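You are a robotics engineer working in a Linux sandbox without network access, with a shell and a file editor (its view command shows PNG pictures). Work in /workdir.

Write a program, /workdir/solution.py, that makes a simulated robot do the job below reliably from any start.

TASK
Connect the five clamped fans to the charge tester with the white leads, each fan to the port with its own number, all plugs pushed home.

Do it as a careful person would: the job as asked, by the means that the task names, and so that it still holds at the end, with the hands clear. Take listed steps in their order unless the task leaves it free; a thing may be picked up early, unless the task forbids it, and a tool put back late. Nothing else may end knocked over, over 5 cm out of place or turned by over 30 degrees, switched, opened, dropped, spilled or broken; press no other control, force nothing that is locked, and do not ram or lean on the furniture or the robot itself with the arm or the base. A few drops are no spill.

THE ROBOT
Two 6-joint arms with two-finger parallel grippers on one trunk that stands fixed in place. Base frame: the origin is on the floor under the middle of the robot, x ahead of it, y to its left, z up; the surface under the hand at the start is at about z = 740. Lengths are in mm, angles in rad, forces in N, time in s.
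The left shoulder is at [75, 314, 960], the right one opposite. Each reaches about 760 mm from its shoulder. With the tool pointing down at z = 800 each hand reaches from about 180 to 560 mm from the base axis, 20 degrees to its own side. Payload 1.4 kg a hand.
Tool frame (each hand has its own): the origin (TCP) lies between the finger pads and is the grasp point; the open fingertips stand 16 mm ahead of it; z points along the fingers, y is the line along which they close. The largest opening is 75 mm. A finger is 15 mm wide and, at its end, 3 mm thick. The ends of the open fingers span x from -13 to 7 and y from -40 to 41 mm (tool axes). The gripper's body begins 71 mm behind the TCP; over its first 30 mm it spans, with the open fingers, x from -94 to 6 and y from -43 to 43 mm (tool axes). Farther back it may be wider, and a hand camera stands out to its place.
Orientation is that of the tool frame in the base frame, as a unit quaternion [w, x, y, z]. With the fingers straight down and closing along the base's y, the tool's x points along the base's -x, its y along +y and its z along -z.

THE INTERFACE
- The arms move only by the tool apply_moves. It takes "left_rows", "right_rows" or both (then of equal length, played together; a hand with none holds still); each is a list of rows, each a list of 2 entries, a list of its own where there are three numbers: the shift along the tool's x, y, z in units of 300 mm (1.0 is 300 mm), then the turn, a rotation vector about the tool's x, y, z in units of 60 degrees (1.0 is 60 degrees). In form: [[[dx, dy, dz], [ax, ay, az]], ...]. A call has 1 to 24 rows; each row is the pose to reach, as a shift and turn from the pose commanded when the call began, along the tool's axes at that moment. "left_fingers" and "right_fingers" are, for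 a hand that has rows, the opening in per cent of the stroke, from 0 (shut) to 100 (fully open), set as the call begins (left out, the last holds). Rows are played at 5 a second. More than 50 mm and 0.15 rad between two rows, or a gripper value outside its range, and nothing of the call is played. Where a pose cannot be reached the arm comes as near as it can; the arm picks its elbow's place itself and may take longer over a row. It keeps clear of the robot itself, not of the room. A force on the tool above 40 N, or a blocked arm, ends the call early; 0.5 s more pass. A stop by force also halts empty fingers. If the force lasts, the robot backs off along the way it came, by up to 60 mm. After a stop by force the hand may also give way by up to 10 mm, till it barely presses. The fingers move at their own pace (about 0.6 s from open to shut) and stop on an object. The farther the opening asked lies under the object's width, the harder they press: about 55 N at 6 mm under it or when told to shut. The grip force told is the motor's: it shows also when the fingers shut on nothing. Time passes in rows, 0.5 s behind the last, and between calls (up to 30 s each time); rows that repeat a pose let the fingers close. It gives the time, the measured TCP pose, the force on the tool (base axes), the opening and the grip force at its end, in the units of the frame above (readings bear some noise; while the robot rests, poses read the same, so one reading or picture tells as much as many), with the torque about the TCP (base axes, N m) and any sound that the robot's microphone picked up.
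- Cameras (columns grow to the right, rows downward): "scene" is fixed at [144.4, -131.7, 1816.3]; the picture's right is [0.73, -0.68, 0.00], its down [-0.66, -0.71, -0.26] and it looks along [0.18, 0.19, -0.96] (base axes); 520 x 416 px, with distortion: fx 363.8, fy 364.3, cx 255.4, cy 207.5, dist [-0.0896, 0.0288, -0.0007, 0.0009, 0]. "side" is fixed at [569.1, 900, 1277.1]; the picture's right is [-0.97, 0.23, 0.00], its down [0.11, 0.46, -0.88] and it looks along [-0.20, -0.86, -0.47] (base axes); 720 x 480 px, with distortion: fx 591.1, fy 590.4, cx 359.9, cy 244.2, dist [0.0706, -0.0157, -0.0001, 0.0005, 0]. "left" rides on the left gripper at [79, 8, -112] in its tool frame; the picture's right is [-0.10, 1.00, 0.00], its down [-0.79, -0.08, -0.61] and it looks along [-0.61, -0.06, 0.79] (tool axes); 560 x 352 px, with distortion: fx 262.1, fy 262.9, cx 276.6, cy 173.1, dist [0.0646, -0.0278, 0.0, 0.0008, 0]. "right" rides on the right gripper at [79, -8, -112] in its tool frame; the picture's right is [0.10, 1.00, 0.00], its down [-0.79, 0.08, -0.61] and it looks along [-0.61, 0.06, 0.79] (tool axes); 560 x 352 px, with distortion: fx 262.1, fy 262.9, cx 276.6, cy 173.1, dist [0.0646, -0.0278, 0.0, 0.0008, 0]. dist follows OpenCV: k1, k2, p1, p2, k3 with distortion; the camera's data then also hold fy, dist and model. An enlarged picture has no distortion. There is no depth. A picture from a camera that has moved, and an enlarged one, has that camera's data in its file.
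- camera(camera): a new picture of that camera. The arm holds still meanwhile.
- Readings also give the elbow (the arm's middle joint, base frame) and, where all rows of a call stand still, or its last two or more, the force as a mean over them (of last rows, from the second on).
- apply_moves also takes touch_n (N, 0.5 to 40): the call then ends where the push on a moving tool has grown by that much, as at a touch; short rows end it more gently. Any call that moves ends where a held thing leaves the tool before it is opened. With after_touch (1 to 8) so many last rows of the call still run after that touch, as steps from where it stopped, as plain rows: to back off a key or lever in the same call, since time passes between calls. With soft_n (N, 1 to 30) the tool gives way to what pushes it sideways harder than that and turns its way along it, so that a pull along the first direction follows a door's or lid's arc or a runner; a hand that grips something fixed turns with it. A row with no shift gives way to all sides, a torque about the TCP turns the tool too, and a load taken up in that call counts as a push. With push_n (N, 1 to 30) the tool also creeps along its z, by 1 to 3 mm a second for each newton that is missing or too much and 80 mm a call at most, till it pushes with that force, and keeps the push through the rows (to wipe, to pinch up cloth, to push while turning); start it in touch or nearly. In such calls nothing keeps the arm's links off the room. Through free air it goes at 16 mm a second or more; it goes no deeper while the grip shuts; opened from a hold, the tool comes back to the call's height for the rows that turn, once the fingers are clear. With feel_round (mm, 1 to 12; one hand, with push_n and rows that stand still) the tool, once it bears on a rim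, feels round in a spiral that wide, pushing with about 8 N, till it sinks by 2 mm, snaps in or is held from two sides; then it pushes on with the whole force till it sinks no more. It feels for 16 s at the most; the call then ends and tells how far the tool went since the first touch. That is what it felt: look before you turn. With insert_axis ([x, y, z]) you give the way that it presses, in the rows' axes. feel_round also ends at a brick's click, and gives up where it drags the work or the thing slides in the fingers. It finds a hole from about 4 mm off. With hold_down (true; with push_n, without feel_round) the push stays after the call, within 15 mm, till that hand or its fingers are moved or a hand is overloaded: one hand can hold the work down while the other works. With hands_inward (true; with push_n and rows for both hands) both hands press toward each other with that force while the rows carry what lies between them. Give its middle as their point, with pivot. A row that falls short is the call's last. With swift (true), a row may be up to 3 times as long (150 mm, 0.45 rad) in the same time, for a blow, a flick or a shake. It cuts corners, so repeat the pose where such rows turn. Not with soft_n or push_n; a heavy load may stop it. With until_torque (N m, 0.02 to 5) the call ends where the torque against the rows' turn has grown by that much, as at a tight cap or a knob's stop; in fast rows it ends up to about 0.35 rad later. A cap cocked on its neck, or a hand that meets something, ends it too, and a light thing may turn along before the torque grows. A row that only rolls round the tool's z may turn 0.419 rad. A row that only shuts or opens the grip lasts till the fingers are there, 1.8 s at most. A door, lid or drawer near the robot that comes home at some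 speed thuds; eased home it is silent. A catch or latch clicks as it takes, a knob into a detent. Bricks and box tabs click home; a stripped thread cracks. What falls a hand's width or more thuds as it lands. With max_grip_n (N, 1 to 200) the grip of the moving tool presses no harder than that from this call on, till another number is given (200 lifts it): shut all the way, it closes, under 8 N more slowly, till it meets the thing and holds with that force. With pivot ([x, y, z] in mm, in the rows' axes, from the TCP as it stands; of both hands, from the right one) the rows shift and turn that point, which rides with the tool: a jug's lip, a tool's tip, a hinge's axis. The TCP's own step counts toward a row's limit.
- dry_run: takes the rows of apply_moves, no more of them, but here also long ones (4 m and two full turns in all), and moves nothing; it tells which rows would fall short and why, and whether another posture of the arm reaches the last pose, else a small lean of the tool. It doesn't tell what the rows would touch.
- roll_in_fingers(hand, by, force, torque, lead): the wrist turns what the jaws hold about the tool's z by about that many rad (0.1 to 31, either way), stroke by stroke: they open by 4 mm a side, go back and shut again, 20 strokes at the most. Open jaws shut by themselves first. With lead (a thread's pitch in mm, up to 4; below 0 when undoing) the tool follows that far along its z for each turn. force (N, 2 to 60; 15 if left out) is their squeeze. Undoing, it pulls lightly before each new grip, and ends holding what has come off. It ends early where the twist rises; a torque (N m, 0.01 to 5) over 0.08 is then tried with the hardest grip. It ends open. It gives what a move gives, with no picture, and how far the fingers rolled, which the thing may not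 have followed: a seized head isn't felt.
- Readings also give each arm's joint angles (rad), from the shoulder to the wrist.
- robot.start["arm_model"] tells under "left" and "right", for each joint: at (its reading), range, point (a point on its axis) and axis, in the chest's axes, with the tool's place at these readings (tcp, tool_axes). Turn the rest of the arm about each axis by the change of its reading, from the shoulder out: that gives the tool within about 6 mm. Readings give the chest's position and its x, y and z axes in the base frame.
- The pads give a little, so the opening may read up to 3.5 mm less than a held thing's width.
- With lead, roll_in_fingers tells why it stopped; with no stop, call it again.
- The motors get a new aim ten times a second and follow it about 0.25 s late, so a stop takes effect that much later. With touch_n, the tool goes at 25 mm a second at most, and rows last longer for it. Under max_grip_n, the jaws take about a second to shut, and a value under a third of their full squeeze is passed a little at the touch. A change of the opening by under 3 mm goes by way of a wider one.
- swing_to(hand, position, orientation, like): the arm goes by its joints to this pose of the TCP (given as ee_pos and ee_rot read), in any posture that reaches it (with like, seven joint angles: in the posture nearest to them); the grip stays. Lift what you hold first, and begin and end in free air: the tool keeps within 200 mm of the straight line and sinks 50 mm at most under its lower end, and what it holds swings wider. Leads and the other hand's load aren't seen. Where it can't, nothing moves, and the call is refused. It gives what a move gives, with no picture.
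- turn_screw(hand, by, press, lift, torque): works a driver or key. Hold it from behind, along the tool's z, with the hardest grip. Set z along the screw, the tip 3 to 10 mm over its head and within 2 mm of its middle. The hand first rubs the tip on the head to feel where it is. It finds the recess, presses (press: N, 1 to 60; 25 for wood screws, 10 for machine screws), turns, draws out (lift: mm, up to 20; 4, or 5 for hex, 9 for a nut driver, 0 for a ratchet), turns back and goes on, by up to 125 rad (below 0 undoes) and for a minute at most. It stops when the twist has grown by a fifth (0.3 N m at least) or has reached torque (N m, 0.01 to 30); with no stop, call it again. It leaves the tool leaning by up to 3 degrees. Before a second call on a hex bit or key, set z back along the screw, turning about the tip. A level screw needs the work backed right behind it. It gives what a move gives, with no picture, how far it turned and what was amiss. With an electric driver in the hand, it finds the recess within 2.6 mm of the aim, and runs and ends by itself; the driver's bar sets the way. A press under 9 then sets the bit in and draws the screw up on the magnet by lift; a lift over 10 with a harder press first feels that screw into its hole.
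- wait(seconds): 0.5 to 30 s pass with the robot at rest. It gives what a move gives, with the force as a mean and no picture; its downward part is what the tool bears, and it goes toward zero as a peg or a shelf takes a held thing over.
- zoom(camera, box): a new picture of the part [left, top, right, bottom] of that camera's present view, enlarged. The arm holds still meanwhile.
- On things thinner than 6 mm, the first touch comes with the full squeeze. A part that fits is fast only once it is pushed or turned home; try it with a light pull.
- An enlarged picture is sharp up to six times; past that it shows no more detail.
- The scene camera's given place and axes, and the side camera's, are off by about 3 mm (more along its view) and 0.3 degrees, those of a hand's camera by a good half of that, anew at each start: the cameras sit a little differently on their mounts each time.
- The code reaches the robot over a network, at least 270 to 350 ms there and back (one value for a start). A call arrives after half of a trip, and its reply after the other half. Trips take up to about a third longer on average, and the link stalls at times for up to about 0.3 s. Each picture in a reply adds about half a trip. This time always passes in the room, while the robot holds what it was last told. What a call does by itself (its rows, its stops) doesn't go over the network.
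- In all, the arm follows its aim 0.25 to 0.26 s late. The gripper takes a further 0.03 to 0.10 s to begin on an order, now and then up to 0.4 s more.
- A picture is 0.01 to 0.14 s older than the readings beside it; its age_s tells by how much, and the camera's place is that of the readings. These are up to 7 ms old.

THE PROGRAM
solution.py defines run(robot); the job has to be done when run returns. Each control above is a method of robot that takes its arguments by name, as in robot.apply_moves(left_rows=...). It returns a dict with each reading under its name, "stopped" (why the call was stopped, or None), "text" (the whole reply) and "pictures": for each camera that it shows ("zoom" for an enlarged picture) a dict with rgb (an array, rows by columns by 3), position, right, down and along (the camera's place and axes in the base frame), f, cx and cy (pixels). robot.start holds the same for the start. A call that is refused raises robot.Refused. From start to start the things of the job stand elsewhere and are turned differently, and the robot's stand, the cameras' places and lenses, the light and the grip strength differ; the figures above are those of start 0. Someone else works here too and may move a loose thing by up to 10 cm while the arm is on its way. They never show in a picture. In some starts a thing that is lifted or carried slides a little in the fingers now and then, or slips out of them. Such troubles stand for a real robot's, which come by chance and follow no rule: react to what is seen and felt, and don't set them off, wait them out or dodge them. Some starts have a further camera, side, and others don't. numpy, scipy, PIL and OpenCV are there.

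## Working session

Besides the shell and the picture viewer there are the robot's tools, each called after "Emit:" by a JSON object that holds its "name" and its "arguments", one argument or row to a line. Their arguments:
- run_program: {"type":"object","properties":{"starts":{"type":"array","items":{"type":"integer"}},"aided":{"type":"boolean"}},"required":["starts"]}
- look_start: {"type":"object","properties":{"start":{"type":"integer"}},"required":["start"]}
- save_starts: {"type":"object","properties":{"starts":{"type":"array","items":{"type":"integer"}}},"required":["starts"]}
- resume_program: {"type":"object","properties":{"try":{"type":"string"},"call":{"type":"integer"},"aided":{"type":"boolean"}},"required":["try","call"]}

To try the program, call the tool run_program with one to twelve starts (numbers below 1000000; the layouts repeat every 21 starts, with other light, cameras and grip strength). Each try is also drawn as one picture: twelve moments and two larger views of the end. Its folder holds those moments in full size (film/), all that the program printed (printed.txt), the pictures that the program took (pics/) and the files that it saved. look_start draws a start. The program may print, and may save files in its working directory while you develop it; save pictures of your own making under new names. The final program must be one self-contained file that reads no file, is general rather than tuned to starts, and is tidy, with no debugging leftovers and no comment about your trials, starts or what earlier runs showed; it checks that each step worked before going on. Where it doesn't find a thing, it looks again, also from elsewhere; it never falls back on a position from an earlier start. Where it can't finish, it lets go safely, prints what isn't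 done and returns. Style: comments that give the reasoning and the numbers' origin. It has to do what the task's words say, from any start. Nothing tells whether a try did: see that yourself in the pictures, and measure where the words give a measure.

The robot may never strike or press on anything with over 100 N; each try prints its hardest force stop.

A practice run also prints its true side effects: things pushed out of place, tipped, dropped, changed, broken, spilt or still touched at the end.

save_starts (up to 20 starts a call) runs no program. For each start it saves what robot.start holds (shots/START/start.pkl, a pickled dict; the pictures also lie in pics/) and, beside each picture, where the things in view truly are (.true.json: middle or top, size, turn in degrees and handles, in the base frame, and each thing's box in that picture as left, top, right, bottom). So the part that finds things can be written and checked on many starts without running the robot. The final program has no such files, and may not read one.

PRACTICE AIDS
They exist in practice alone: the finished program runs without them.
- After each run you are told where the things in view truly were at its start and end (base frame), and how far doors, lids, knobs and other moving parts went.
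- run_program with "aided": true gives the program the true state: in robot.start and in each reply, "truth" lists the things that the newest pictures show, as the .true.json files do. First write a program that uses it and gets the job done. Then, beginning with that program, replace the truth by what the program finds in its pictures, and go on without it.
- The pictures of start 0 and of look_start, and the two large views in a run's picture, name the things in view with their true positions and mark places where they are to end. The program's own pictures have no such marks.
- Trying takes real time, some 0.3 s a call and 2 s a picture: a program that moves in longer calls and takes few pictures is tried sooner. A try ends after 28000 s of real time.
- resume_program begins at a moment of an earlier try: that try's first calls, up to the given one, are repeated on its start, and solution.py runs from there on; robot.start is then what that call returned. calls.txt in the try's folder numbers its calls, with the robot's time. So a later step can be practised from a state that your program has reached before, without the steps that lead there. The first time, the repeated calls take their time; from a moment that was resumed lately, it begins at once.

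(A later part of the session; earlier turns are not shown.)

```bash
cd /workdir && cat src/a_core.py
```

```text
import itertools
from contextlib import suppress

import cv2
import numpy as np
from numpy.linalg import inv, norm
from scipy import ndimage as ndi
from scipy.spatial.transform import Rotation

TABLE = -35.5
PITCH = 70.0
TESTER = [[-43, -178, -40], [30.5, 178, 0]]
FIXTURE = [[[194, -191, -40], [380, 191, -25]], [[200, -176, -40], [370, 176, 8]], [[178, -162, 0], [310, 162, 32]],
           [[224, -190, -30], [252, 190, 50]], [[295, -172, 0], [362, 172, 58]]]
CORD = [[30, -168, -40], [56, -161, -15]]
SOLIDS = np.array([TESTER, CORD] + FIXTURE, float)
UP = np.array([0.0, 0, 1])


def turn(v):
    return cv2.Rodrigues(np.asarray(v, float))[0]


def rotvec(R):
    return Rotation.from_matrix(R).as_rotvec()


def pose(p=(0, 0, 0), R=None):
    T = np.eye(4)
    T[:3, 3] = p
    if R is not None:
        T[:3, :3] = R
    return T


def apply(T, P):
    return np.asarray(P, float) @ T[:3, :3].T + T[:3, 3]


def shifted(T, d):
    return pose(T[:3, 3] + d, T[:3, :3])


def to_step(T):
    return np.r_[T[:3, 3], rotvec(T[:3, :3])]


def from_step(d):
    return pose(d[:3], turn(d[3:]))


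def between(A, B, t):
    return pose(A[:3, 3] * (1 - t) + B[:3, 3] * t, A[:3, :3] @ turn(t * rotvec(A[:3, :3].T @ B[:3, :3])))


def attitude(heading, tilt):
    return turn([0, 0, np.radians(heading)]) @ turn([0, -np.radians(tilt), 0]) @ np.diag([-1.0, 1, -1])


def placed(point, R, at):
    return pose(np.asarray(at, float) - R @ point, R)


def heading_of(P):
    return np.degrees(np.arctan2(P[1, 0], P[0, 0]))


def corners(box):
    return np.array([[x, y, z] for x in box[:, 0] for y in box[:, 1] for z in box[:, 2]])


def distance_to(boxes, P):
    return np.maximum(boxes[:, 0] - P[:, None], P[:, None] - boxes[:, 1]).max(2).min(1)


def out_of_sight(eye, P):
    t = (SOLIDS - eye) / (P - eye + 1e-9)[:, None, None]
    enter, leave = t.min(2).max(2), t.max(2).min(2)
    return ((enter < leave) & (enter < 0.98) & (leave > 0)).any(1)


def outside(outline, uv):
    hull = cv2.convexHull(outline.astype(np.float32))[:, 0]
    sides = np.roll(hull, -1, 0) - hull
    normals = np.c_[sides[:, 1], -sides[:, 0]] / (norm(sides, axis=1)[:, None] + 1e-9)
    return ((uv[:, None] - hull) * normals).sum(2).max(1)


class View:
    def __init__(self, c):
        self.rgb = np.ascontiguousarray(c['rgb'])
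        self.f = np.array([c['f'], c.get('fy', c['f'])])
        self.c = np.array([c['cx'], c['cy']])
        self.dist = np.array(c.get('dist', np.zeros(5)), float)
        axes = np.array([c['right'], c['down'], c['along']]).T
        self.told = pose(c['position'], Rotation.from_matrix(axes).as_matrix())
        self.T, self.lens, self.opening = self.told, None, None
        self.h, self.w = self.rgb.shape[:2]
        self.gray = self.rgb.astype(np.float32) @ np.float32([.5, .25, .25])

    def project(self, X):
        z = np.maximum(X[..., 2], 1.0)
        x, y = np.clip(X[..., 0] / z, -1.5, 1.5), np.clip(X[..., 1] / z, -1.1, 1.1)
        k1, k2, p1, p2, k3 = self.dist
        r = x * x + y * y
        g = 1 + r * (k1 + r * (k2 + r * k3))
        return np.stack([x * g + 2 * p1 * x * y + p2 * (r + 2 * x * x),
                         y * g + p1 * (r + 2 * y * y) + 2 * p2 * x * y], -1) * self.f + self.c

    def pixel(self, P):
        return self.project(apply(inv(self.T), P))

    def rays(self, uv):
        K = np.array([[self.f[0], 0, self.c[0]], [0, self.f[1], self.c[1]], [0, 0, 1]])
        n = cv2.undistortPoints(np.array(uv, float).reshape(-1, 1, 2), K, self.dist).reshape(-1, 2)
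        return np.c_[n, np.ones(len(n))]

    def on_level(self, uv, z):
        rays = self.rays(uv) @ self.T[:3, :3].T
        return self.T[:3, 3] + rays * (z - self.T[2, 3]) / np.minimum(rays[:, 2:], -0.01)

    def scale(self, P):
        return self.f[0] / np.maximum(apply(inv(self.T), P)[..., 2], 1)

    def hidden(self, X):
        reach = norm(X, axis=1)[:, None, None]
        way = apply(self.lens, X[:, None] / reach * (np.minimum(reach, 170) - np.arange(0, 110, 2.0)[:, None]))
        rail = (way[..., 2] < -70) & (way[..., 0] < 27) & (np.abs(way[..., 1]) < 58)
        return (rail | in_fingers(way, self.opening, 0.4)).any(1) | out_of_sight(self.T[:3, 3], apply(self.T, X))

    def inside(self, uv, margin=0):
        return ((uv[..., 0] >= margin) & (uv[..., 0] <= self.w - 1 - margin)
                & (uv[..., 1] >= margin) & (uv[..., 1] <= self.h - 1 - margin))


def sample(image, uv):
    uv = uv.astype(np.float32)
    return cv2.remap(image, uv[..., 0], uv[..., 1], cv2.INTER_LINEAR, borderMode=cv2.BORDER_REPLICATE)


def edge(a, b, light, kind=1, step=4.0):
    a, b = np.array(a, float), np.array(b, float)
    count = max(2, int(norm(b - a) / step) + 1)
    return [np.r_[a + (b - a) * t, (b - a) / norm(b - a), light, kind] for t in np.linspace(0, 1, count)]


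def tester_edges():
    M = []
    for y in PITCH * np.arange(-2, 3):
        for s in (-1, 1):
            M += edge([s * 25.15, y - 24, 0], [s * 25.15, y + 24, 0], [s, 0, 0], 0)
            M += edge([-19, y + s * 30.3, 0], [19, y + s * 30.3, 0], [0, s, 0], 0)
    M += edge([30.5, -172, 0], [30.5, 172, 0], [-1, 0, 0], 1, 8) + edge([-43, -172, 0], [-43, 172, 0], [1, 0, 0], 1, 8)
    for s in (-1, 1):
        M += edge([-38, s * 178, 0], [26, s * 178, 0], [0, -s, 0], 1, 6)
    return np.array(M)


def socket_edges():
    M = []
    for y in PITCH * np.arange(-2, 3):
        c = SOCKET + [0, y, 0]
        for s in (-1, 1):
            M += edge(c + [0, -4.2, s * 1.8], c + [0, 4.2, s * 1.8], [0, 0, s], 1, 0.6)
            M += edge(c + [0, s * 5, -1.2], c + [0, s * 5, 1.2], [0, s, 0], 1, 0.3)
    return np.array(M)


def finger_edges():
    M = []
    for s in (-1, 1):
        heel, toe = HEEL + [0, s * 37.45, 0], TOE + [0, s * 37.45, 0]
        front, back = np.array([-.667, 0, -.745]), np.array([0, s * .18, -1])
        M += edge(heel - [2, 0, 0], toe + [2, 0, 0], [0, -s, 0], 1, 1)
        M += edge(toe + 2 * front, toe + 16 * front, [0, -s, 0], 1, 1)
        M += edge(heel + [0, s * 2.84, 0] + 4 * back, heel + [0, s * 2.84, 0] + 25 * back, [0, s, 0], 1, 1)
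    return np.array(M)


def in_fingers(P, opening, margin=0.0):
    back, out = HEEL[2] - P[..., 2], np.abs(P[..., 1]) - opening / 2
    return ((back > -margin) & (out > -margin) & (out < margin + np.maximum(2.84 + .18 * back, .55 * back - 7))
            & (P[..., 0] < HEEL[0] + margin) & (P[..., 0] > TOE[0] - .9 * back - margin))


HEEL = np.array([6.1, 0, 14.6])
TOE = np.array([-4.8, 0, 14.6])
FINGER_EDGES = finger_edges()
SOCKET = np.array([178.6, 0, 16.1])
TESTER_EDGES = tester_edges()
SOCKET_EDGES = socket_edges()
BENCH_EDGES = np.vstack([TESTER_EDGES, SOCKET_EDGES])


def find_edges(view, T, model, reach):
    X = apply(T, model[:, :3])
    uv = view.project(X)
    along = view.project(X + model[:, 3:6] @ T[:3, :3].T) - uv
    light = view.project(X + model[:, 6:9] @ T[:3, :3].T) - uv
    n = np.c_[-along[:, 1], along[:, 0]] / (norm(along, axis=1)[:, None] + 1e-9)
    n *= np.sign((n * light).sum(1))[:, None]
    at = np.arange(-reach - 3, reach + 3.01, 0.5)
    P = np.log(sample(view.gray, uv[:, None] + at[None, :, None] * n[:, None]) + 300) * 400
    smooth = ndi.gaussian_filter1d(P, 2, axis=1)
    dip = np.minimum(np.roll(smooth, 5, 1), np.roll(smooth, -5, 1)) - smooth
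    line = ndi.gaussian_filter1d(P, 2.5, axis=1, order=2, truncate=6) * 20 * (ndi.maximum_filter1d(dip, 5, axis=1) > 2.5)
    rise = ndi.gaussian_filter1d(P, 2, axis=1, order=1) * 2
    S, at = np.where(model[:, 9:10] == 0, line, rise)[:, 5:-5], at[5:-5]
    peak = (S[:, 1:-1] > S[:, :-2]) & (S[:, 1:-1] >= S[:, 2:]) & (S[:, 1:-1] > 5)
    k = np.argmax(peak * np.sqrt(np.abs(S[:, 1:-1])) * np.exp(-(at[1:-1] / reach) ** 2), 1) + 1
    i = np.arange(len(model))
    d = at[k] + np.clip(0.25 * (S[i, k - 1] - S[i, k + 1]) / (S[i, k - 1] - 2 * S[i, k] + S[i, k + 1] - 1e-6), -.5, .5)
    return uv + n * d[:, None], n, peak.any(1) & view.inside(uv, 3) & (X[:, 2] > 20)


def edge_errors(view, X, seen, n, ok, reach):
    uv = view.project(X)
    r = ((seen - uv) * n).sum(1)
    slope = np.stack([((view.project(X + e * 0.01) - uv) * n).sum(1) * 100 for e in np.eye(3)], 1)
    return r, slope, ok / (1 + (r / (reach * 0.25)) ** 2) ** 2


def fit_camera(view, start, prior, info, model, reaches):
    T = start
    for reach in reaches:
        seen, n, ok = find_edges(view, inv(T), model, reach)
        for _ in range(5):
            X = apply(inv(T), model[:, :3])
            r, G, w = edge_errors(view, X, seen, n, ok, reach)
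            J = -np.c_[G, np.cross(X, G)]
            H = 3 * J.T @ (J * w[:, None])
            T = T @ from_step(np.linalg.solve(H + info, 3 * J.T @ (w * r) + info @ to_step(inv(T) @ prior)))
    return T, H, ok & (np.abs(r) < 0.8)


def match_tester(view, T, span, angles):
    res = 1.5
    m = int(span / res)
    X, Y = np.meshgrid(np.arange(-45 - m, 38 + m) * res, np.arange(-134 - m, 135 + m) * res, indexing='ij')
    x, y = X[m:-m, m:-m], Y[m:-m, m:-m]
    u = (y + PITCH / 2) % PITCH - PITCH / 2
    face = ((x > -43) & (x < 30.5) & (abs(y) < 178)).astype(np.float32)
    face *= ~((abs(x) < 3.2) & (abs(u) < 7)) & (np.hypot(x, u + 20) > 3.3)
    face *= 1 - 0.5 * ((abs(x) < 9) & (abs(u - 20.5) < 6.5))
    face *= 1 - 0.3 * (abs(np.maximum(abs(x) - 25.15, abs(u) - 30.3)) < 0.8)

    def band(a):
        return cv2.GaussianBlur(a, (0, 0), 1.2) - 0.85 * cv2.GaussianBlur(a, (0, 0), 6)

    face, found = band(face), []
    for a in np.radians(angles):
        centre = np.array([0, np.clip(T[1, 3], -140, 140), 0])
        D = pose(centre) @ pose(R=turn([0, 0, a])) @ pose(-centre)
        uv = view.project(apply(inv(T) @ D, np.stack([X, Y, 0 * X], -1)))
        S = cv2.matchTemplate(band(sample(view.gray, uv)) * view.inside(uv), face, cv2.TM_CCOEFF_NORMED)
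        _, score, _, (j, i) = cv2.minMaxLoc(S)
        found.append((score, inv(D @ pose([(i - m) * res, (j - m) * res, 0])) @ T))
    return max(found, key=lambda f: f[0])


JOINTS = [0, 1, 3, 4, 5, 6]
STICK = np.array([6.5, 24, 13, 12, 10.5, 9.5]) / 1000
SAG = np.array([0.0, 4, 2, 0, 0, 0]) / 1000
STIFF = np.array([80.0, 80, 80, 10, 10, 10]) * 1000
WRIST_LAG = np.array([0, 0, 0, 0.6, 0.6, 0.6])
PLAY = 0.0025
SCATTER = np.diag([0.5] * 3 + [0.003] * 3) ** 2


class Trouble(Exception):
    pass


class Stopped(Trouble):
    pass


class Hand:
    def __init__(self, robot, name, base):
        self.robot, self.name, self.base = robot, name, base
        self.side = 1 if name == 'left' else -1
        start = robot.start
        m, chest = start['arm_model'][name], np.array(start['chest position'])
        self.zero = np.array(m['at'])[JOINTS]
        self.limits = np.array(m['range'])[JOINTS] + [0.01, -0.01]
        self.limits[2] = 0.56, 2.85
        self.points = np.array(m['point'])[JOINTS] + chest
        self.axes = np.array(m['axis'])[JOINTS]
        self.axes /= norm(self.axes, axis=1)[:, None]
        self.rest = pose(np.array(m['tcp']) + chest, Rotation.from_matrix(np.array(m['tool_axes']).T).as_matrix())
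        self.camera = View(start['pictures'][name])
        self.mount = inv(self.rest) @ self.camera.told
        self.q, self.slack = self.zero.copy(), np.zeros(6)
        self.sag = SAG.copy()
        self.aim, self.held, self.heard, self.pops = self.rest, None, '', 0
        self.forget()
        self.read(start)

    def forget(self):
        self.error = np.r_[np.zeros(16), 1.25, .1, .2, .4, 1.15, .8]
        self.doubt = np.diag(np.r_[.012, .012, .02, .045, .035, .06, 12, 15, 3, .005, [1.9] * 3, [.003] * 3, [.3] * 6] ** 2)
        self.local, self.calibrated = np.eye(4), False

    def forward(self, q):
        T, points, axes = np.eye(4), [], []
        for point, axis, angle in zip(self.points, self.axes, q - self.zero):
            points.append(apply(T, point))
            axes.append(T[:3, :3] @ axis)
            R = turn(axis * angle)
            T = T @ pose(point - R @ point, R)
        T = T @ self.rest
        axes = np.array(axes)
        return T, np.vstack([np.cross(axes, T[:3, 3] - points).T, axes.T])

    def inverse(self, T, q, margin=0.0, offset=0.0, lever=200):
        low, high = self.limits[:, 0] + margin, self.limits[:, 1] - margin
        for _ in range(40):
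            at, J = self.forward(q + offset)
            e = np.r_[T[:3, 3] - at[:3, 3], lever * rotvec(T[:3, :3] @ at[:3, :3].T)]
            J[3:] *= lever
            damping = (5 + 3 * norm(e)) * np.eye(6)
            d = np.linalg.solve(J.T @ J + damping, J.T @ e)
            J = J * ~((q <= low) & (d < 0) | (q >= high) & (d > 0))
            d = np.linalg.solve(J.T @ J + damping, J.T @ e)
            q = np.clip(q + d * 0.3 / max(0.3, np.abs(d).max()), low, high)
            if np.abs(d).max() < 5e-5:
                break
        return q, norm(e)

    def stand(self, error):
        return pose(error[6:9], turn([0, 0, error[9]])) @ self.base

    def tool_at(self, error):
        return self.stand(error) @ self.forward(self.q + error[:6] + error[16:] * self.slack)[0]

    def lens(self, error):
        return pose(error[10:13]) @ self.mount @ pose(R=turn(error[13:16]))

    @property
    def T(self):
        return self.tool_at(self.error) @ self.local

    def joints_for(self, T, seed=None):
        T = inv(self.stand(self.error)) @ T @ inv(self.local)
        if seed is None:
            way = T[:3, 3] - self.points[0]
            seed = np.array([-np.arctan2(way[1], way[0]), 0.6, 1.6, 0.7, 1.57, 0])
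        q, miss = self.inverse(T, seed, 0.04, self.error[:6])
        if miss > 1:
            q = self.inverse(T, q, 0.04, self.error[:6], 20)[0]
        return q, miss

    def reaches(self, T):
        return self.joints_for(T)[1] < 1

    def track(self, q):
        self.slack = np.clip(self.slack - (q - self.q), -PLAY, PLAY)
        self.q = q

    def read(self, reply):
        n = self.name
        q = np.array(reply[n + '_joint angles'])[JOINTS]
        at, J = self.forward(q)
        J = J[:3]
        self.track(q + J.T @ np.linalg.solve(J @ J.T + 1e4 * np.eye(3), reply[n + '_ee_pos'] - at[:3, 3]))
        self.width, self.force, self.reply = reply[n + '_width'], np.array(reply[n + '_ft_force']), reply

    def look(self, at=None, size=70):
        lens = self.lens(self.error)
        if at is None:
            reply = self.robot.camera(camera=self.name)
            view = View(reply['pictures'][self.name])
        else:
            full = self.camera
            full.T, frame = self.T @ lens, np.array([full.w, full.h])
            half = np.clip(size * full.scale(at), full.h / 6, full.h - 2) / full.h * frame / 2
            middle = np.clip(full.pixel(at), half, frame - half)
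            reply = self.robot.zoom(camera=self.name, box=[int(b) for b in np.r_[middle - half, middle + half]])
            view = View(reply['pictures']['zoom'])
        self.track(self.inverse(view.told @ inv(self.mount), self.q, -0.3)[0])
        view.T, view.lens, view.opening = self.T @ lens, lens, self.width
        dev_pic(self, view, reply)  #DEV
        return view

    def predict(self, camera):
        prior = camera(self.error)
        return prior, np.array([to_step(inv(prior) @ camera(self.error + e * 1e-4)) * 1e4 for e in np.eye(22)]).T

    def absorb(self, A, spread, d, H):
        K = self.doubt @ A.T @ inv(spread)
        self.error = self.error + K @ d
        self.doubt = self.doubt - K @ (spread - inv(H + inv(spread))) @ K.T

    def learn_fingers(self):
        view = self.look(apply(self.T, [0, 0, 4]), 68)
        prior, A = self.predict(self.lens)
        spread = A @ self.doubt @ A.T + SCATTER / 25
        T, H, ok = fit_camera(view, prior, prior, inv(spread), FINGER_EDGES, (25, 18, 12, 8, 5, 3, 3))
        log('fingers', self.name, ok.mean(), to_step(inv(prior) @ T)[:3])  #DEV
        if ok.mean() < 0.6:
            return False
        self.absorb(A, spread, to_step(inv(prior) @ T), H)
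        self.local = np.eye(4)
        return True

    def visible(self, view, model):
        X = apply(inv(view.T), model[:, :3])
        shown = view.inside(view.project(X)) & (X[:, 2] > 20)
        shown[shown] = ~view.hidden(X[shown])
        if self.held:
            held = view.project(apply(inv(view.lens) @ self.held.P, self.held.shape.points))
            shown &= outside(held, view.project(X)) > view.f[0] / 87
        return model[shown]

    def learn(self, view, model=BENCH_EDGES, free=True, least=60):
        prior, A = self.predict(lambda error: self.tool_at(error) @ self.lens(error))
        spread = A @ self.doubt @ A.T + SCATTER
        lever = np.array([[1, 0, 0, 0, 200, 0], [0, 1, 0, -200, 0, 0], [0, 0, 0, 0, 0, 100]])
        unsure = 0 if self.calibrated else np.sqrt(np.trace(lever @ spread @ lever.T))
        believed, scale, fits = view.T, view.f[0] / 260, []
        for draw in [np.zeros(6), *np.random.default_rng(0).multivariate_normal(np.zeros(6), 2 * spread, 14)]:
            view.T = believed @ from_step(draw)
            if unsure > 3:
                view.T = match_tester(view, view.T, min(75, 5 * unsure), np.arange(-14, 15, 2))[1]
            shown = self.visible(view, model)
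            if len(shown) < least:
                continue
            T, H, ok = fit_camera(view, view.T, prior, inv(spread), shown, (8 * scale, 5 * scale, 3 * scale, 2 + scale / 2, 2))
            d = to_step(inv(prior) @ T)
            log('learn', self.name, ok.sum(), len(ok), unsure, d[:3], np.degrees(d[3:]), 'chi', d @ inv(spread) @ d) if not draw.any() else 0  #DEV
            glare = sample(view.gray, view.project(apply(inv(T), shown[None, :, :3])))[0] > 240
            share = ok.sum() / max(1, (ok | ~glare | (shown[:, 9] == 1)).sum())
            if ok.sum() >= least and share > (0.72 if unsure > 10 else 0.55) and d @ inv(spread) @ d < (80 if free else 200):
                fits.append((ok.sum(), share, T, H))
                log('learn+', self.name, ok.sum(), len(ok), unsure, d[:3], np.degrees(d[3:]), 'chi', d @ inv(spread) @ d) if draw.any() and ok.sum() >= max(f[0] for f in fits) else 0  #DEV
                if ok.mean() > (0.7 if self.calibrated else 0.9):
                    break
        view.T = believed
        if not fits:
            return 0.0
        _, share, view.T, H = max(fits, key=lambda fit: fit[0])
        if free:
            self.absorb(A, spread, to_step(inv(prior) @ view.T), H)
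        self.local = inv(self.tool_at(self.error)) @ view.T @ inv(self.lens(self.error))
        return share

    def play(self, aims, fingers=None, **options):
        poses, last = [], self.aim
        for T in aims:
            d = to_step(inv(last) @ T)
            count = int(max(1, np.ceil(norm(d[:3]) / 48), np.ceil(norm(d[3:]) / 0.14)))
            poses += [between(last, T, (i + 1) / count) for i in range(count)]
            last = T
        self.heard = ''
        for i in range(0, len(poses), 24):
            steps = [to_step(inv(self.aim) @ T) for T in poses[i:i + 24]]
            options[self.name + '_rows'] = [[(d[:3] / 300).tolist(), (d[3:] / (np.pi / 3)).tolist()] for d in steps]
            if fingers is not None:
                options[self.name + '_fingers'] = float(np.clip(fingers / 0.75, 0, 100))
            self.read(self.robot.apply_moves(**options))
            self.aim = poses[i:i + 24][-1]
            self.heard += self.reply['text']
            self.pops += self.reply['text'].count('pop')
            dev_move(self)  #DEV
            if self.reply['stopped'] or 'out of reach' in self.reply['text']:
                why = self.reply['stopped'] or 'a pose was out of reach'
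                self.regain_aim()
                raise Stopped(why)

    def regain_aim(self):
        position, (w, x, y, z), like = (self.reply[self.name + key] for key in ('_ee_pos', '_ee_rot', '_joint angles'))
        self.aim = pose(position, Rotation.from_quat([x, y, z, w]).as_matrix())
        for shift in ([0, 0, 0], [0, 0, 8], [10, 0, 8], [-10, 0, 8], [0, 0, 30]):
            T = shifted(self.aim, shift)
            try:
                self.read(self.robot.swing_to(hand=self.name, position=T[:3, 3].tolist(), orientation=[w, x, y, z], like=like))
            except self.robot.Refused as why:
                log('NOTE swing', why)  #DEV
                continue
            dev_move(self)  #DEV
            if not self.reply['stopped']:
                self.aim = T
                return

    def go(self, *targets, step=35.0, rest=2, way=UP, push=(0,), **options):
        poses = [self.T, *targets]
        gaps = [to_step(inv(A) @ B) for A, B in zip(poses, targets)]
        marks = np.cumsum([0] + [max(norm(d[:3]), 320 * norm(d[3:]), 1e-3) for d in gaps])
        stops, pace = [marks[-1]], min(step, 1.2)
        while stops[-1] > pace:
            stops.append(max(stops[-1] - pace, marks[marks < stops[-1]][-1]))
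            pace = min(step, pace * 1.9)
        q, slack, path, aims = self.q + self.error[16:] * self.slack, self.slack, [], []
        pull = np.clip((self.inverse(self.aim, self.q)[0] - self.q + self.sag) / STICK, -1, 1)
        for s in stops[::-1]:
            i = min(np.searchsorted(marks, s), len(targets))
            new, miss = self.joints_for(between(poses[i - 1], poses[i], (s - marks[i - 1]) / (marks[i] - marks[i - 1])), q)
            pull = np.clip(pull + (new - q) / 0.0015, -1, 1)
            slack = np.clip(slack - (new - q) * 2, -PLAY, PLAY)
            q, J = new, self.forward(new)[1]
            lead = (pull * STICK - self.sag) * [1, 0.3 + abs(J[2, 1]) / 610, 1, 1, 1, 1]
            bend = J[:3].T @ way / STIFF
            path.append(q - self.error[16:] * slack)
            aims.append(path[-1] + lead + push[0] * bend)
        for aim, ahead in zip(aims, np.diff(path, axis=0)):
            aim += ahead * WRIST_LAG
        aims += [path[-1] + lead + force * bend for force in [*push[1:]] + [push[-1]] * rest]
        self.play([self.forward(np.clip(aim, *self.limits.T))[0] for aim in aims], **options)
        if not any(push) and len(path) > 3 and self.T[2, 3] > 0:
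            moving = np.abs(path[-1] - path[-4]) > 0.004
            self.sag[1:3] -= 0.08 * (np.clip(path[-1] - self.q, -0.005, 0.005) * moving)[1:3]
            LOG.append(dict(kind='go', h=self.name, d=path[-1] - path[-4], short=path[-1] - self.q, sag=self.sag.copy(), lever=J[2, 1], step=step, rest=rest))  #DEV
        last = targets[-1]  #DEV
        log('go', self.name[0], last[:3, 3], 'err', self.T[:3, 3] - last[:3, 3], np.degrees(rotvec(self.T[:3, :3] @ last[:3, :3].T)), 'F', self.force, 'w', self.width, 'miss %.0f' % miss if miss > 1 else '')  #DEV
        return J[:3] @ (path[-1] - self.q)

    def travel(self, *targets, height=110, **options):
        way = [shifted(T, max(0, height - T[2, 3]) * UP) for T in (self.T, targets[0])]
        here, there = self.joints_for(way[0], self.q)[0], self.joints_for(way[1])[0]
        if abs(here[5] - there[5]) > 1.5:
            way.insert(1, self.stand(self.error) @ self.forward((here + there) / 2)[0])
        self.go(*way, *targets, **options)

    def grip(self, opening, squeeze=200, rows=3):
        self.play([self.aim] * rows, fingers=opening, max_grip_n=squeeze)
```

```bash
cd /workdir && cat src/b_plug.py src/dev.py
```

```text
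class Shape:
    def __init__(self, name, length, width, thick, radius, nose, nose_width, nose_thick, tail, tail_radius):
        self.name, self.length, self.width, self.thick, self.nose = name, length, width, thick, nose
        self.tip = np.array([length / 2 + nose, 0, 0])
        self.end = np.array([-length / 2 - tail, 0, 0])
        signs = corners(np.array([[-1.0] * 3, [1.0] * 3]))
        ball = (signs[1:] + 1) / norm(signs[1:] + 1, axis=1)[:, None]
        self.body = (signs[:, None] * (np.array([length, width, thick]) / 2 - radius + radius * ball)).reshape(-1, 3)
        self.metal = np.array([[length / 2 + x, y * (nose_width / 2 - t), z * (nose_thick / 2 - t)]
                               for x, t in ((0, 0), (nose - 2.5, 0), (nose, 0.8)) for y in (-1, 1) for z in (-1, 1)])
        ring = np.linspace(0, 2 * np.pi, 12, endpoint=False)
        self.sleeve = np.array([[-length / 2 - x, r * np.cos(a), r * np.sin(a)]
                                for x, r in ((0, tail_radius), (tail, 2.3)) for a in ring])
        self.parts = [self.body, self.sleeve, self.metal]
        self.points = np.vstack(self.parts)

    def outline(self, view, C):
        pixels = [view.project(apply(C, P)).astype(np.float32) for P in self.parts]
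        rows = []
        for k, part in enumerate(self.parts):
            hull = cv2.convexHull(pixels[k], returnPoints=False).ravel()
            P, px = part[hull], pixels[k][hull]
            D = np.roll(P, -1, 0) - P
            marks = np.r_[0, np.cumsum(norm(np.roll(px, -1, 0) - px, axis=1))]
            at = np.arange(0, marks[-1], max(1.2, 0.5 * view.f[0] / max(C[2, 3], 50)))
            i = np.searchsorted(marks, at, 'right') - 1
            Q = P[i] + D[i] * ((at - marks[i]) / (marks[i + 1] - marks[i]))[:, None]
            keep = Q[:, 0] > self.end[0] + 0.5
            for j in {0, 1, 2} - {k}:
                keep &= outside(pixels[j], view.project(apply(C, Q))) > 1.5
            along = D[i] / norm(D[i], axis=1)[:, None]
            rows.append(np.c_[Q, along, 0.1 * (part.mean(0) - Q), np.ones(len(Q)), np.full(len(Q), k)][keep])
        return np.vstack(rows)


WIDE = Shape('wide', 24.2, 16.2, 9.2, 2.1, 8.8, 12.2, 4.5, 9, 3.35)
SMALL = Shape('small', 22.3, 12.6, 8.2, 2.1, 6.6, 8.5, 2.8, 9, 3.2)


class Plug:
    def __init__(self, shape, P, score=1.0):
        self.shape, self.P, self.score = shape, P, score
        self.middle = P[:3, 3]
        self.lowest = apply(P, shape.points)[:, 2].min()

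    def __repr__(self):  #DEV
        return '%s(%.1f %.1f %.1f|h%.0f p%.0f r%.0f|%.2f)' % (self.shape.name, *self.middle, heading_of(self.P), *np.degrees([np.arcsin(self.P[2, 0]), np.arctan(self.P[2, 1] / self.P[2, 2])]), self.score)  #DEV


def lying(heading, dip=0, roll=0):
    return Rotation.from_euler('ZYX', [heading, dip, roll], degrees=True).as_matrix()


def fit_plug(view, plug, sigma, span):
    shape, P, info = plug.shape, plug.P, np.diag(np.asarray(sigma, float) ** -2)
    reach, reaches = min(span * view.scale(plug.middle), 90), [3, 3]
    while reach > 3.5:
        reaches.insert(-2, reach)
        reach /= 1.5
    for reach in reaches:
        whole = shape.outline(view, inv(view.T) @ P)
        X = apply(inv(view.T) @ P, whole[:, :3])
        model = whole[~view.hidden(X) & view.inside(view.project(X), 3)]
        if (model[:, 10] == 0).sum() < 12:
            return Plug(shape, P, 0.0)
        seen, n, ok = find_edges(view, inv(view.T) @ P, model, reach)
        for _ in range(4):
            C = inv(view.T) @ P
            r, G, w = edge_errors(view, apply(C, model[:, :3]), seen, n, ok, reach)
            G = G @ C[:3, :3]
            w = w * np.array([1, .5, .2])[model[:, 10].astype(int)]
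            J = np.c_[G, np.cross(model[:, :3], G)]
            P = P @ from_step(np.linalg.solve(J.T @ (J * w[:, None]) + info, J.T @ (w * r) + info @ to_step(inv(P) @ plug.P)))
    good = ok & (np.abs(r) < np.clip(0.3 * view.scale(P[:3, 3]), 0.7, 1.3))
    found = Plug(shape, P, good[model[:, 10] < 2].sum() / max((model[:, 10] < 2).sum(), 0.4 * (whole[:, 10] < 2).sum()))
    found.fitted = model, r, ok, good, P  #DEV
    return found


def whiteness(view, window):
    rgb = cv2.GaussianBlur(view.rgb.astype(np.float32), (0, 0), 0.7)
    low, green = rgb.min(2), rgb[..., 1] > 1.25 * rgb[..., 0]
    above = low - (np.median(low[green]) if green.mean() > 0.02 else 35)
    peak = np.maximum(ndi.maximum_filter(above, int(window) | 1), 70)
    return np.clip(above / (0.7 * peak), 0, 1) * (rgb[..., 1] < 1.4 * rgb[..., 0])


def thick_spots(view):
    white = (whiteness(view, 21) > 0.5).astype(np.uint8)
    v, u = np.nonzero(white)
    if not len(u):
        return []
    P = view.on_level(np.c_[u, v], TABLE + 5)
    white[v, u] = ~out_of_sight(view.T[:3, 3], P) & (P[:, 0] < 420) & (norm(P - view.T[:3, 3], axis=1) < 520)
    fine = cv2.resize(white * 255, None, fx=2, fy=2) > 127
    radius = (cv2.distanceTransform(fine.astype(np.uint8), cv2.DIST_L2, 5) - 0.5) / 2
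    radius = radius.reshape(view.h, 2, view.w, 2).max((1, 3))[v, u] / view.scale(P)
    spots = []
    while radius.max() > 3.6:
        k = np.argmax(radius)
        if radius[k] < 13 and not view.hidden(apply(inv(view.T), P[k:k + 1]))[0]:
            spots.append(P[k])
        radius[np.hypot(u - u[k], v - v[k]) < max(20, 2 * radius[k]) * view.scale(P[k])] = 0
    return spots


POSTURES = [(shape, heading, dip, roll) for shape in (SMALL, WIDE) for heading in range(-180, 180, 15)
            for dip in (0, 22, 50) for roll in (0, 45, 90, -45)]


def identify(view, near, shapes=(SMALL, WIDE)):
    scale, centre = view.scale(near), view.pixel(near)
    grid = centre + scale * (np.stack(np.meshgrid(np.arange(80), np.arange(80)), -1) - 39.5)
    white = sample(cv2.GaussianBlur(whiteness(view, 25 * scale), (0, 0), 0.4 * scale), grid) * 2 - 1
    X = apply(inv(view.T), view.on_level(grid.reshape(-1, 2), near[2]))
    white *= view.inside(grid) & ~view.hidden(X).reshape(80, 80)
    windows = np.lib.stride_tricks.sliding_window_view(white, (56, 56)).reshape(625, -1).T
    plugs, masks = [], np.zeros((len(POSTURES), 112, 112), np.uint8)
    for mask, (shape, *angles) in zip(masks, POSTURES):
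        R = lying(*angles)
        middle = view.on_level(centre, TABLE - (shape.points @ R[2]).min())[0]
        plugs.append(Plug(shape, pose(middle, R)))
        for part, value in ((shape.metal, 2), (shape.sleeve, 1), (shape.body, 1)):
            uv = (view.pixel(apply(plugs[-1].P, part)) - centre) / scale * 2 + 55
            cv2.fillConvexPoly(mask, cv2.convexHull(np.int32(uv * 16)), value, shift=4)
    masks = masks[:, ::2, ::2].reshape(len(plugs), -1)
    match = np.float32(masks == 1) @ windows + np.float32(masks == 2) @ (0.6 * np.maximum(windows, -0.1))
    odd = np.array([(dip > 0) + (dip > 30) + 2 * (roll != 0) for _, _, dip, roll in POSTURES])
    rank = (match.max(1) - 3 * odd) * [posture[0] in shapes for posture in POSTURES]
    tried, found = [], []
    for k in np.argsort(-rank)[:80]:
        shape, heading, dip, roll = POSTURES[k]
        if rank[k] < max(60, 0.75 * rank.max()) or len(tried) == 12:
            break
        if any((s, d, r) == (shape, dip, roll) and abs((h - heading + 180) % 360 - 180) <= 30 for s, h, d, r in tried):
            continue
        tried.append(POSTURES[k])
        down, right = divmod(np.argmax(match[k]), 25)
        middle = view.on_level(centre + scale * np.array([right - 12, down - 12]), plugs[k].middle[2])[0]
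        plug = fit_plug(view, Plug(shape, pose(middle, plugs[k].P[:3, :3])), [2, 2, 2, .05, .05, .1], 3)
        gap = plug.lowest - TABLE
        tail = view.pixel(apply(plug.P, shape.end + np.arange(-5, 7)[:, None] * [1, 0, 0]))
        cable = sample(white, ((tail - centre) / scale + 39.5)[None]).mean()
        beyond = outside(view.pixel(apply(plug.P, shape.points)), grid.reshape(-1, 2)) / scale
        spill = (white.ravel()[(beyond > 1.5) & (beyond < 6)] > 0).sum() / 500
        doubt = (0.015 * odd[k] + 0.03 * max(0, -gap - 6) + 0.01 * np.clip(gap - 6, 0, 25)
                 + 0.2 * max(0, 0.7 - cable) + max(0, spill - 0.08))
        found.append((plug.score - doubt + 0.5 * (rank[k] / rank.max() - 1), plug))
    dev_found(view, found)  #DEV
    merit, plug = max(found, key=lambda f: f[0], default=(0, None))
    return plug if merit > 0.55 else None
import pickle, time, traceback
np.set_printoptions(precision=1, suppress=True, linewidth=200)
LOG = []; LOGF = []; DEV = dict(clock=0, n=0)
def log(*a):
    LOGF.append('%6.1f ' % DEV['clock'] + ' '.join(('%.2f' % x if isinstance(x, float) else str(x)) for x in a))
def dev_pic(hand, view, reply):
    for e in LOG[-30:]:
        if 'view' in e: e['T'] = e.pop('view').T
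    DEV['truth'] = reply.get('truth'); DEV['n'] += 1
    c = list(reply['pictures'].values())[0]
    LOG.append(dict(kind='pic', n=DEV['n'], h=getattr(hand, 'name', None), cam={**c, 'rgb': cv2.imencode('.png', np.ascontiguousarray(c['rgb']))[1]}, view=view, load=(hand.held.shape.name, hand.held.P) if hand and hand.held else None, tool=hand.T if hand else None, lens=hand.lens(hand.error) if hand else None,
                    q=hand.q if hand else None, w=hand.width if hand else None, truth=reply.get('truth'), clock=DEV['clock'], tag=DEV.get('tag')))
    log('PIC', DEV['n'])
def dev_move(hand):
    DEV['clock'] = hand.reply['clock']
    extra = [l for l in hand.reply['text'].split('\n') if not l.startswith(('clock', 'left_', 'right_', 'chest', 'stops so far', 'left joints', 'right joints'))]
    if extra: log('TEXT', extra)
def dev_dump():
    for e in LOG:
        if 'view' in e: e['T'] = e.pop('view').T
    pickle.dump((LOG, DEV), open('log.pkl', 'wb')); open('log.txt', 'w').write('\n'.join(LOGF) + '\n')
_run = run
def run(robot):
    try: _run(robot)
    except Exception:
        print(traceback.format_exc()[-300:]); log(traceback.format_exc())
    finally: dev_dump()
def dev_found(view, found):
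    found = sorted(found, key=lambda f: -f[0])
    if view.f[0] > 300: log('identify', *['%.2f %s' % f for f in found[:3]])
    if found and hasattr(found[0][1], 'fitted'): LOG[-1]['fit'] = found[0][1].fitted
def dev_fit(plug, what, *more):
    log(what, plug, *more)
    if hasattr(plug, 'fitted'): LOG[-1]['fit'] = plug.fitted; LOG[-1]['what'] = what
def dev_side(job, tag, P=(100, 0, 20), size=420):
    robot = job.robot; cam = 'side' if 'side' in robot.start['pictures'] else 'scene'
    v = View(robot.start['pictures'][cam]); v.T = job.bench @ v.told; P = np.array(P, float)
    uv = v.pixel(P); s = size / 2 * v.f[0] / norm(v.T[:3, 3] - P)
    r = robot.zoom(camera=cam, box=[int(max(0, uv[0] - s * 1.3)), int(max(0, uv[1] - s)), int(min(v.w, uv[0] + s * 1.3)), int(min(v.h, uv[1] + s))])
    v = View(r['pictures']['zoom']); v.T = job.bench @ v.told; DEV['tag'] = tag; dev_pic(None, v, r); DEV['tag'] = None
```

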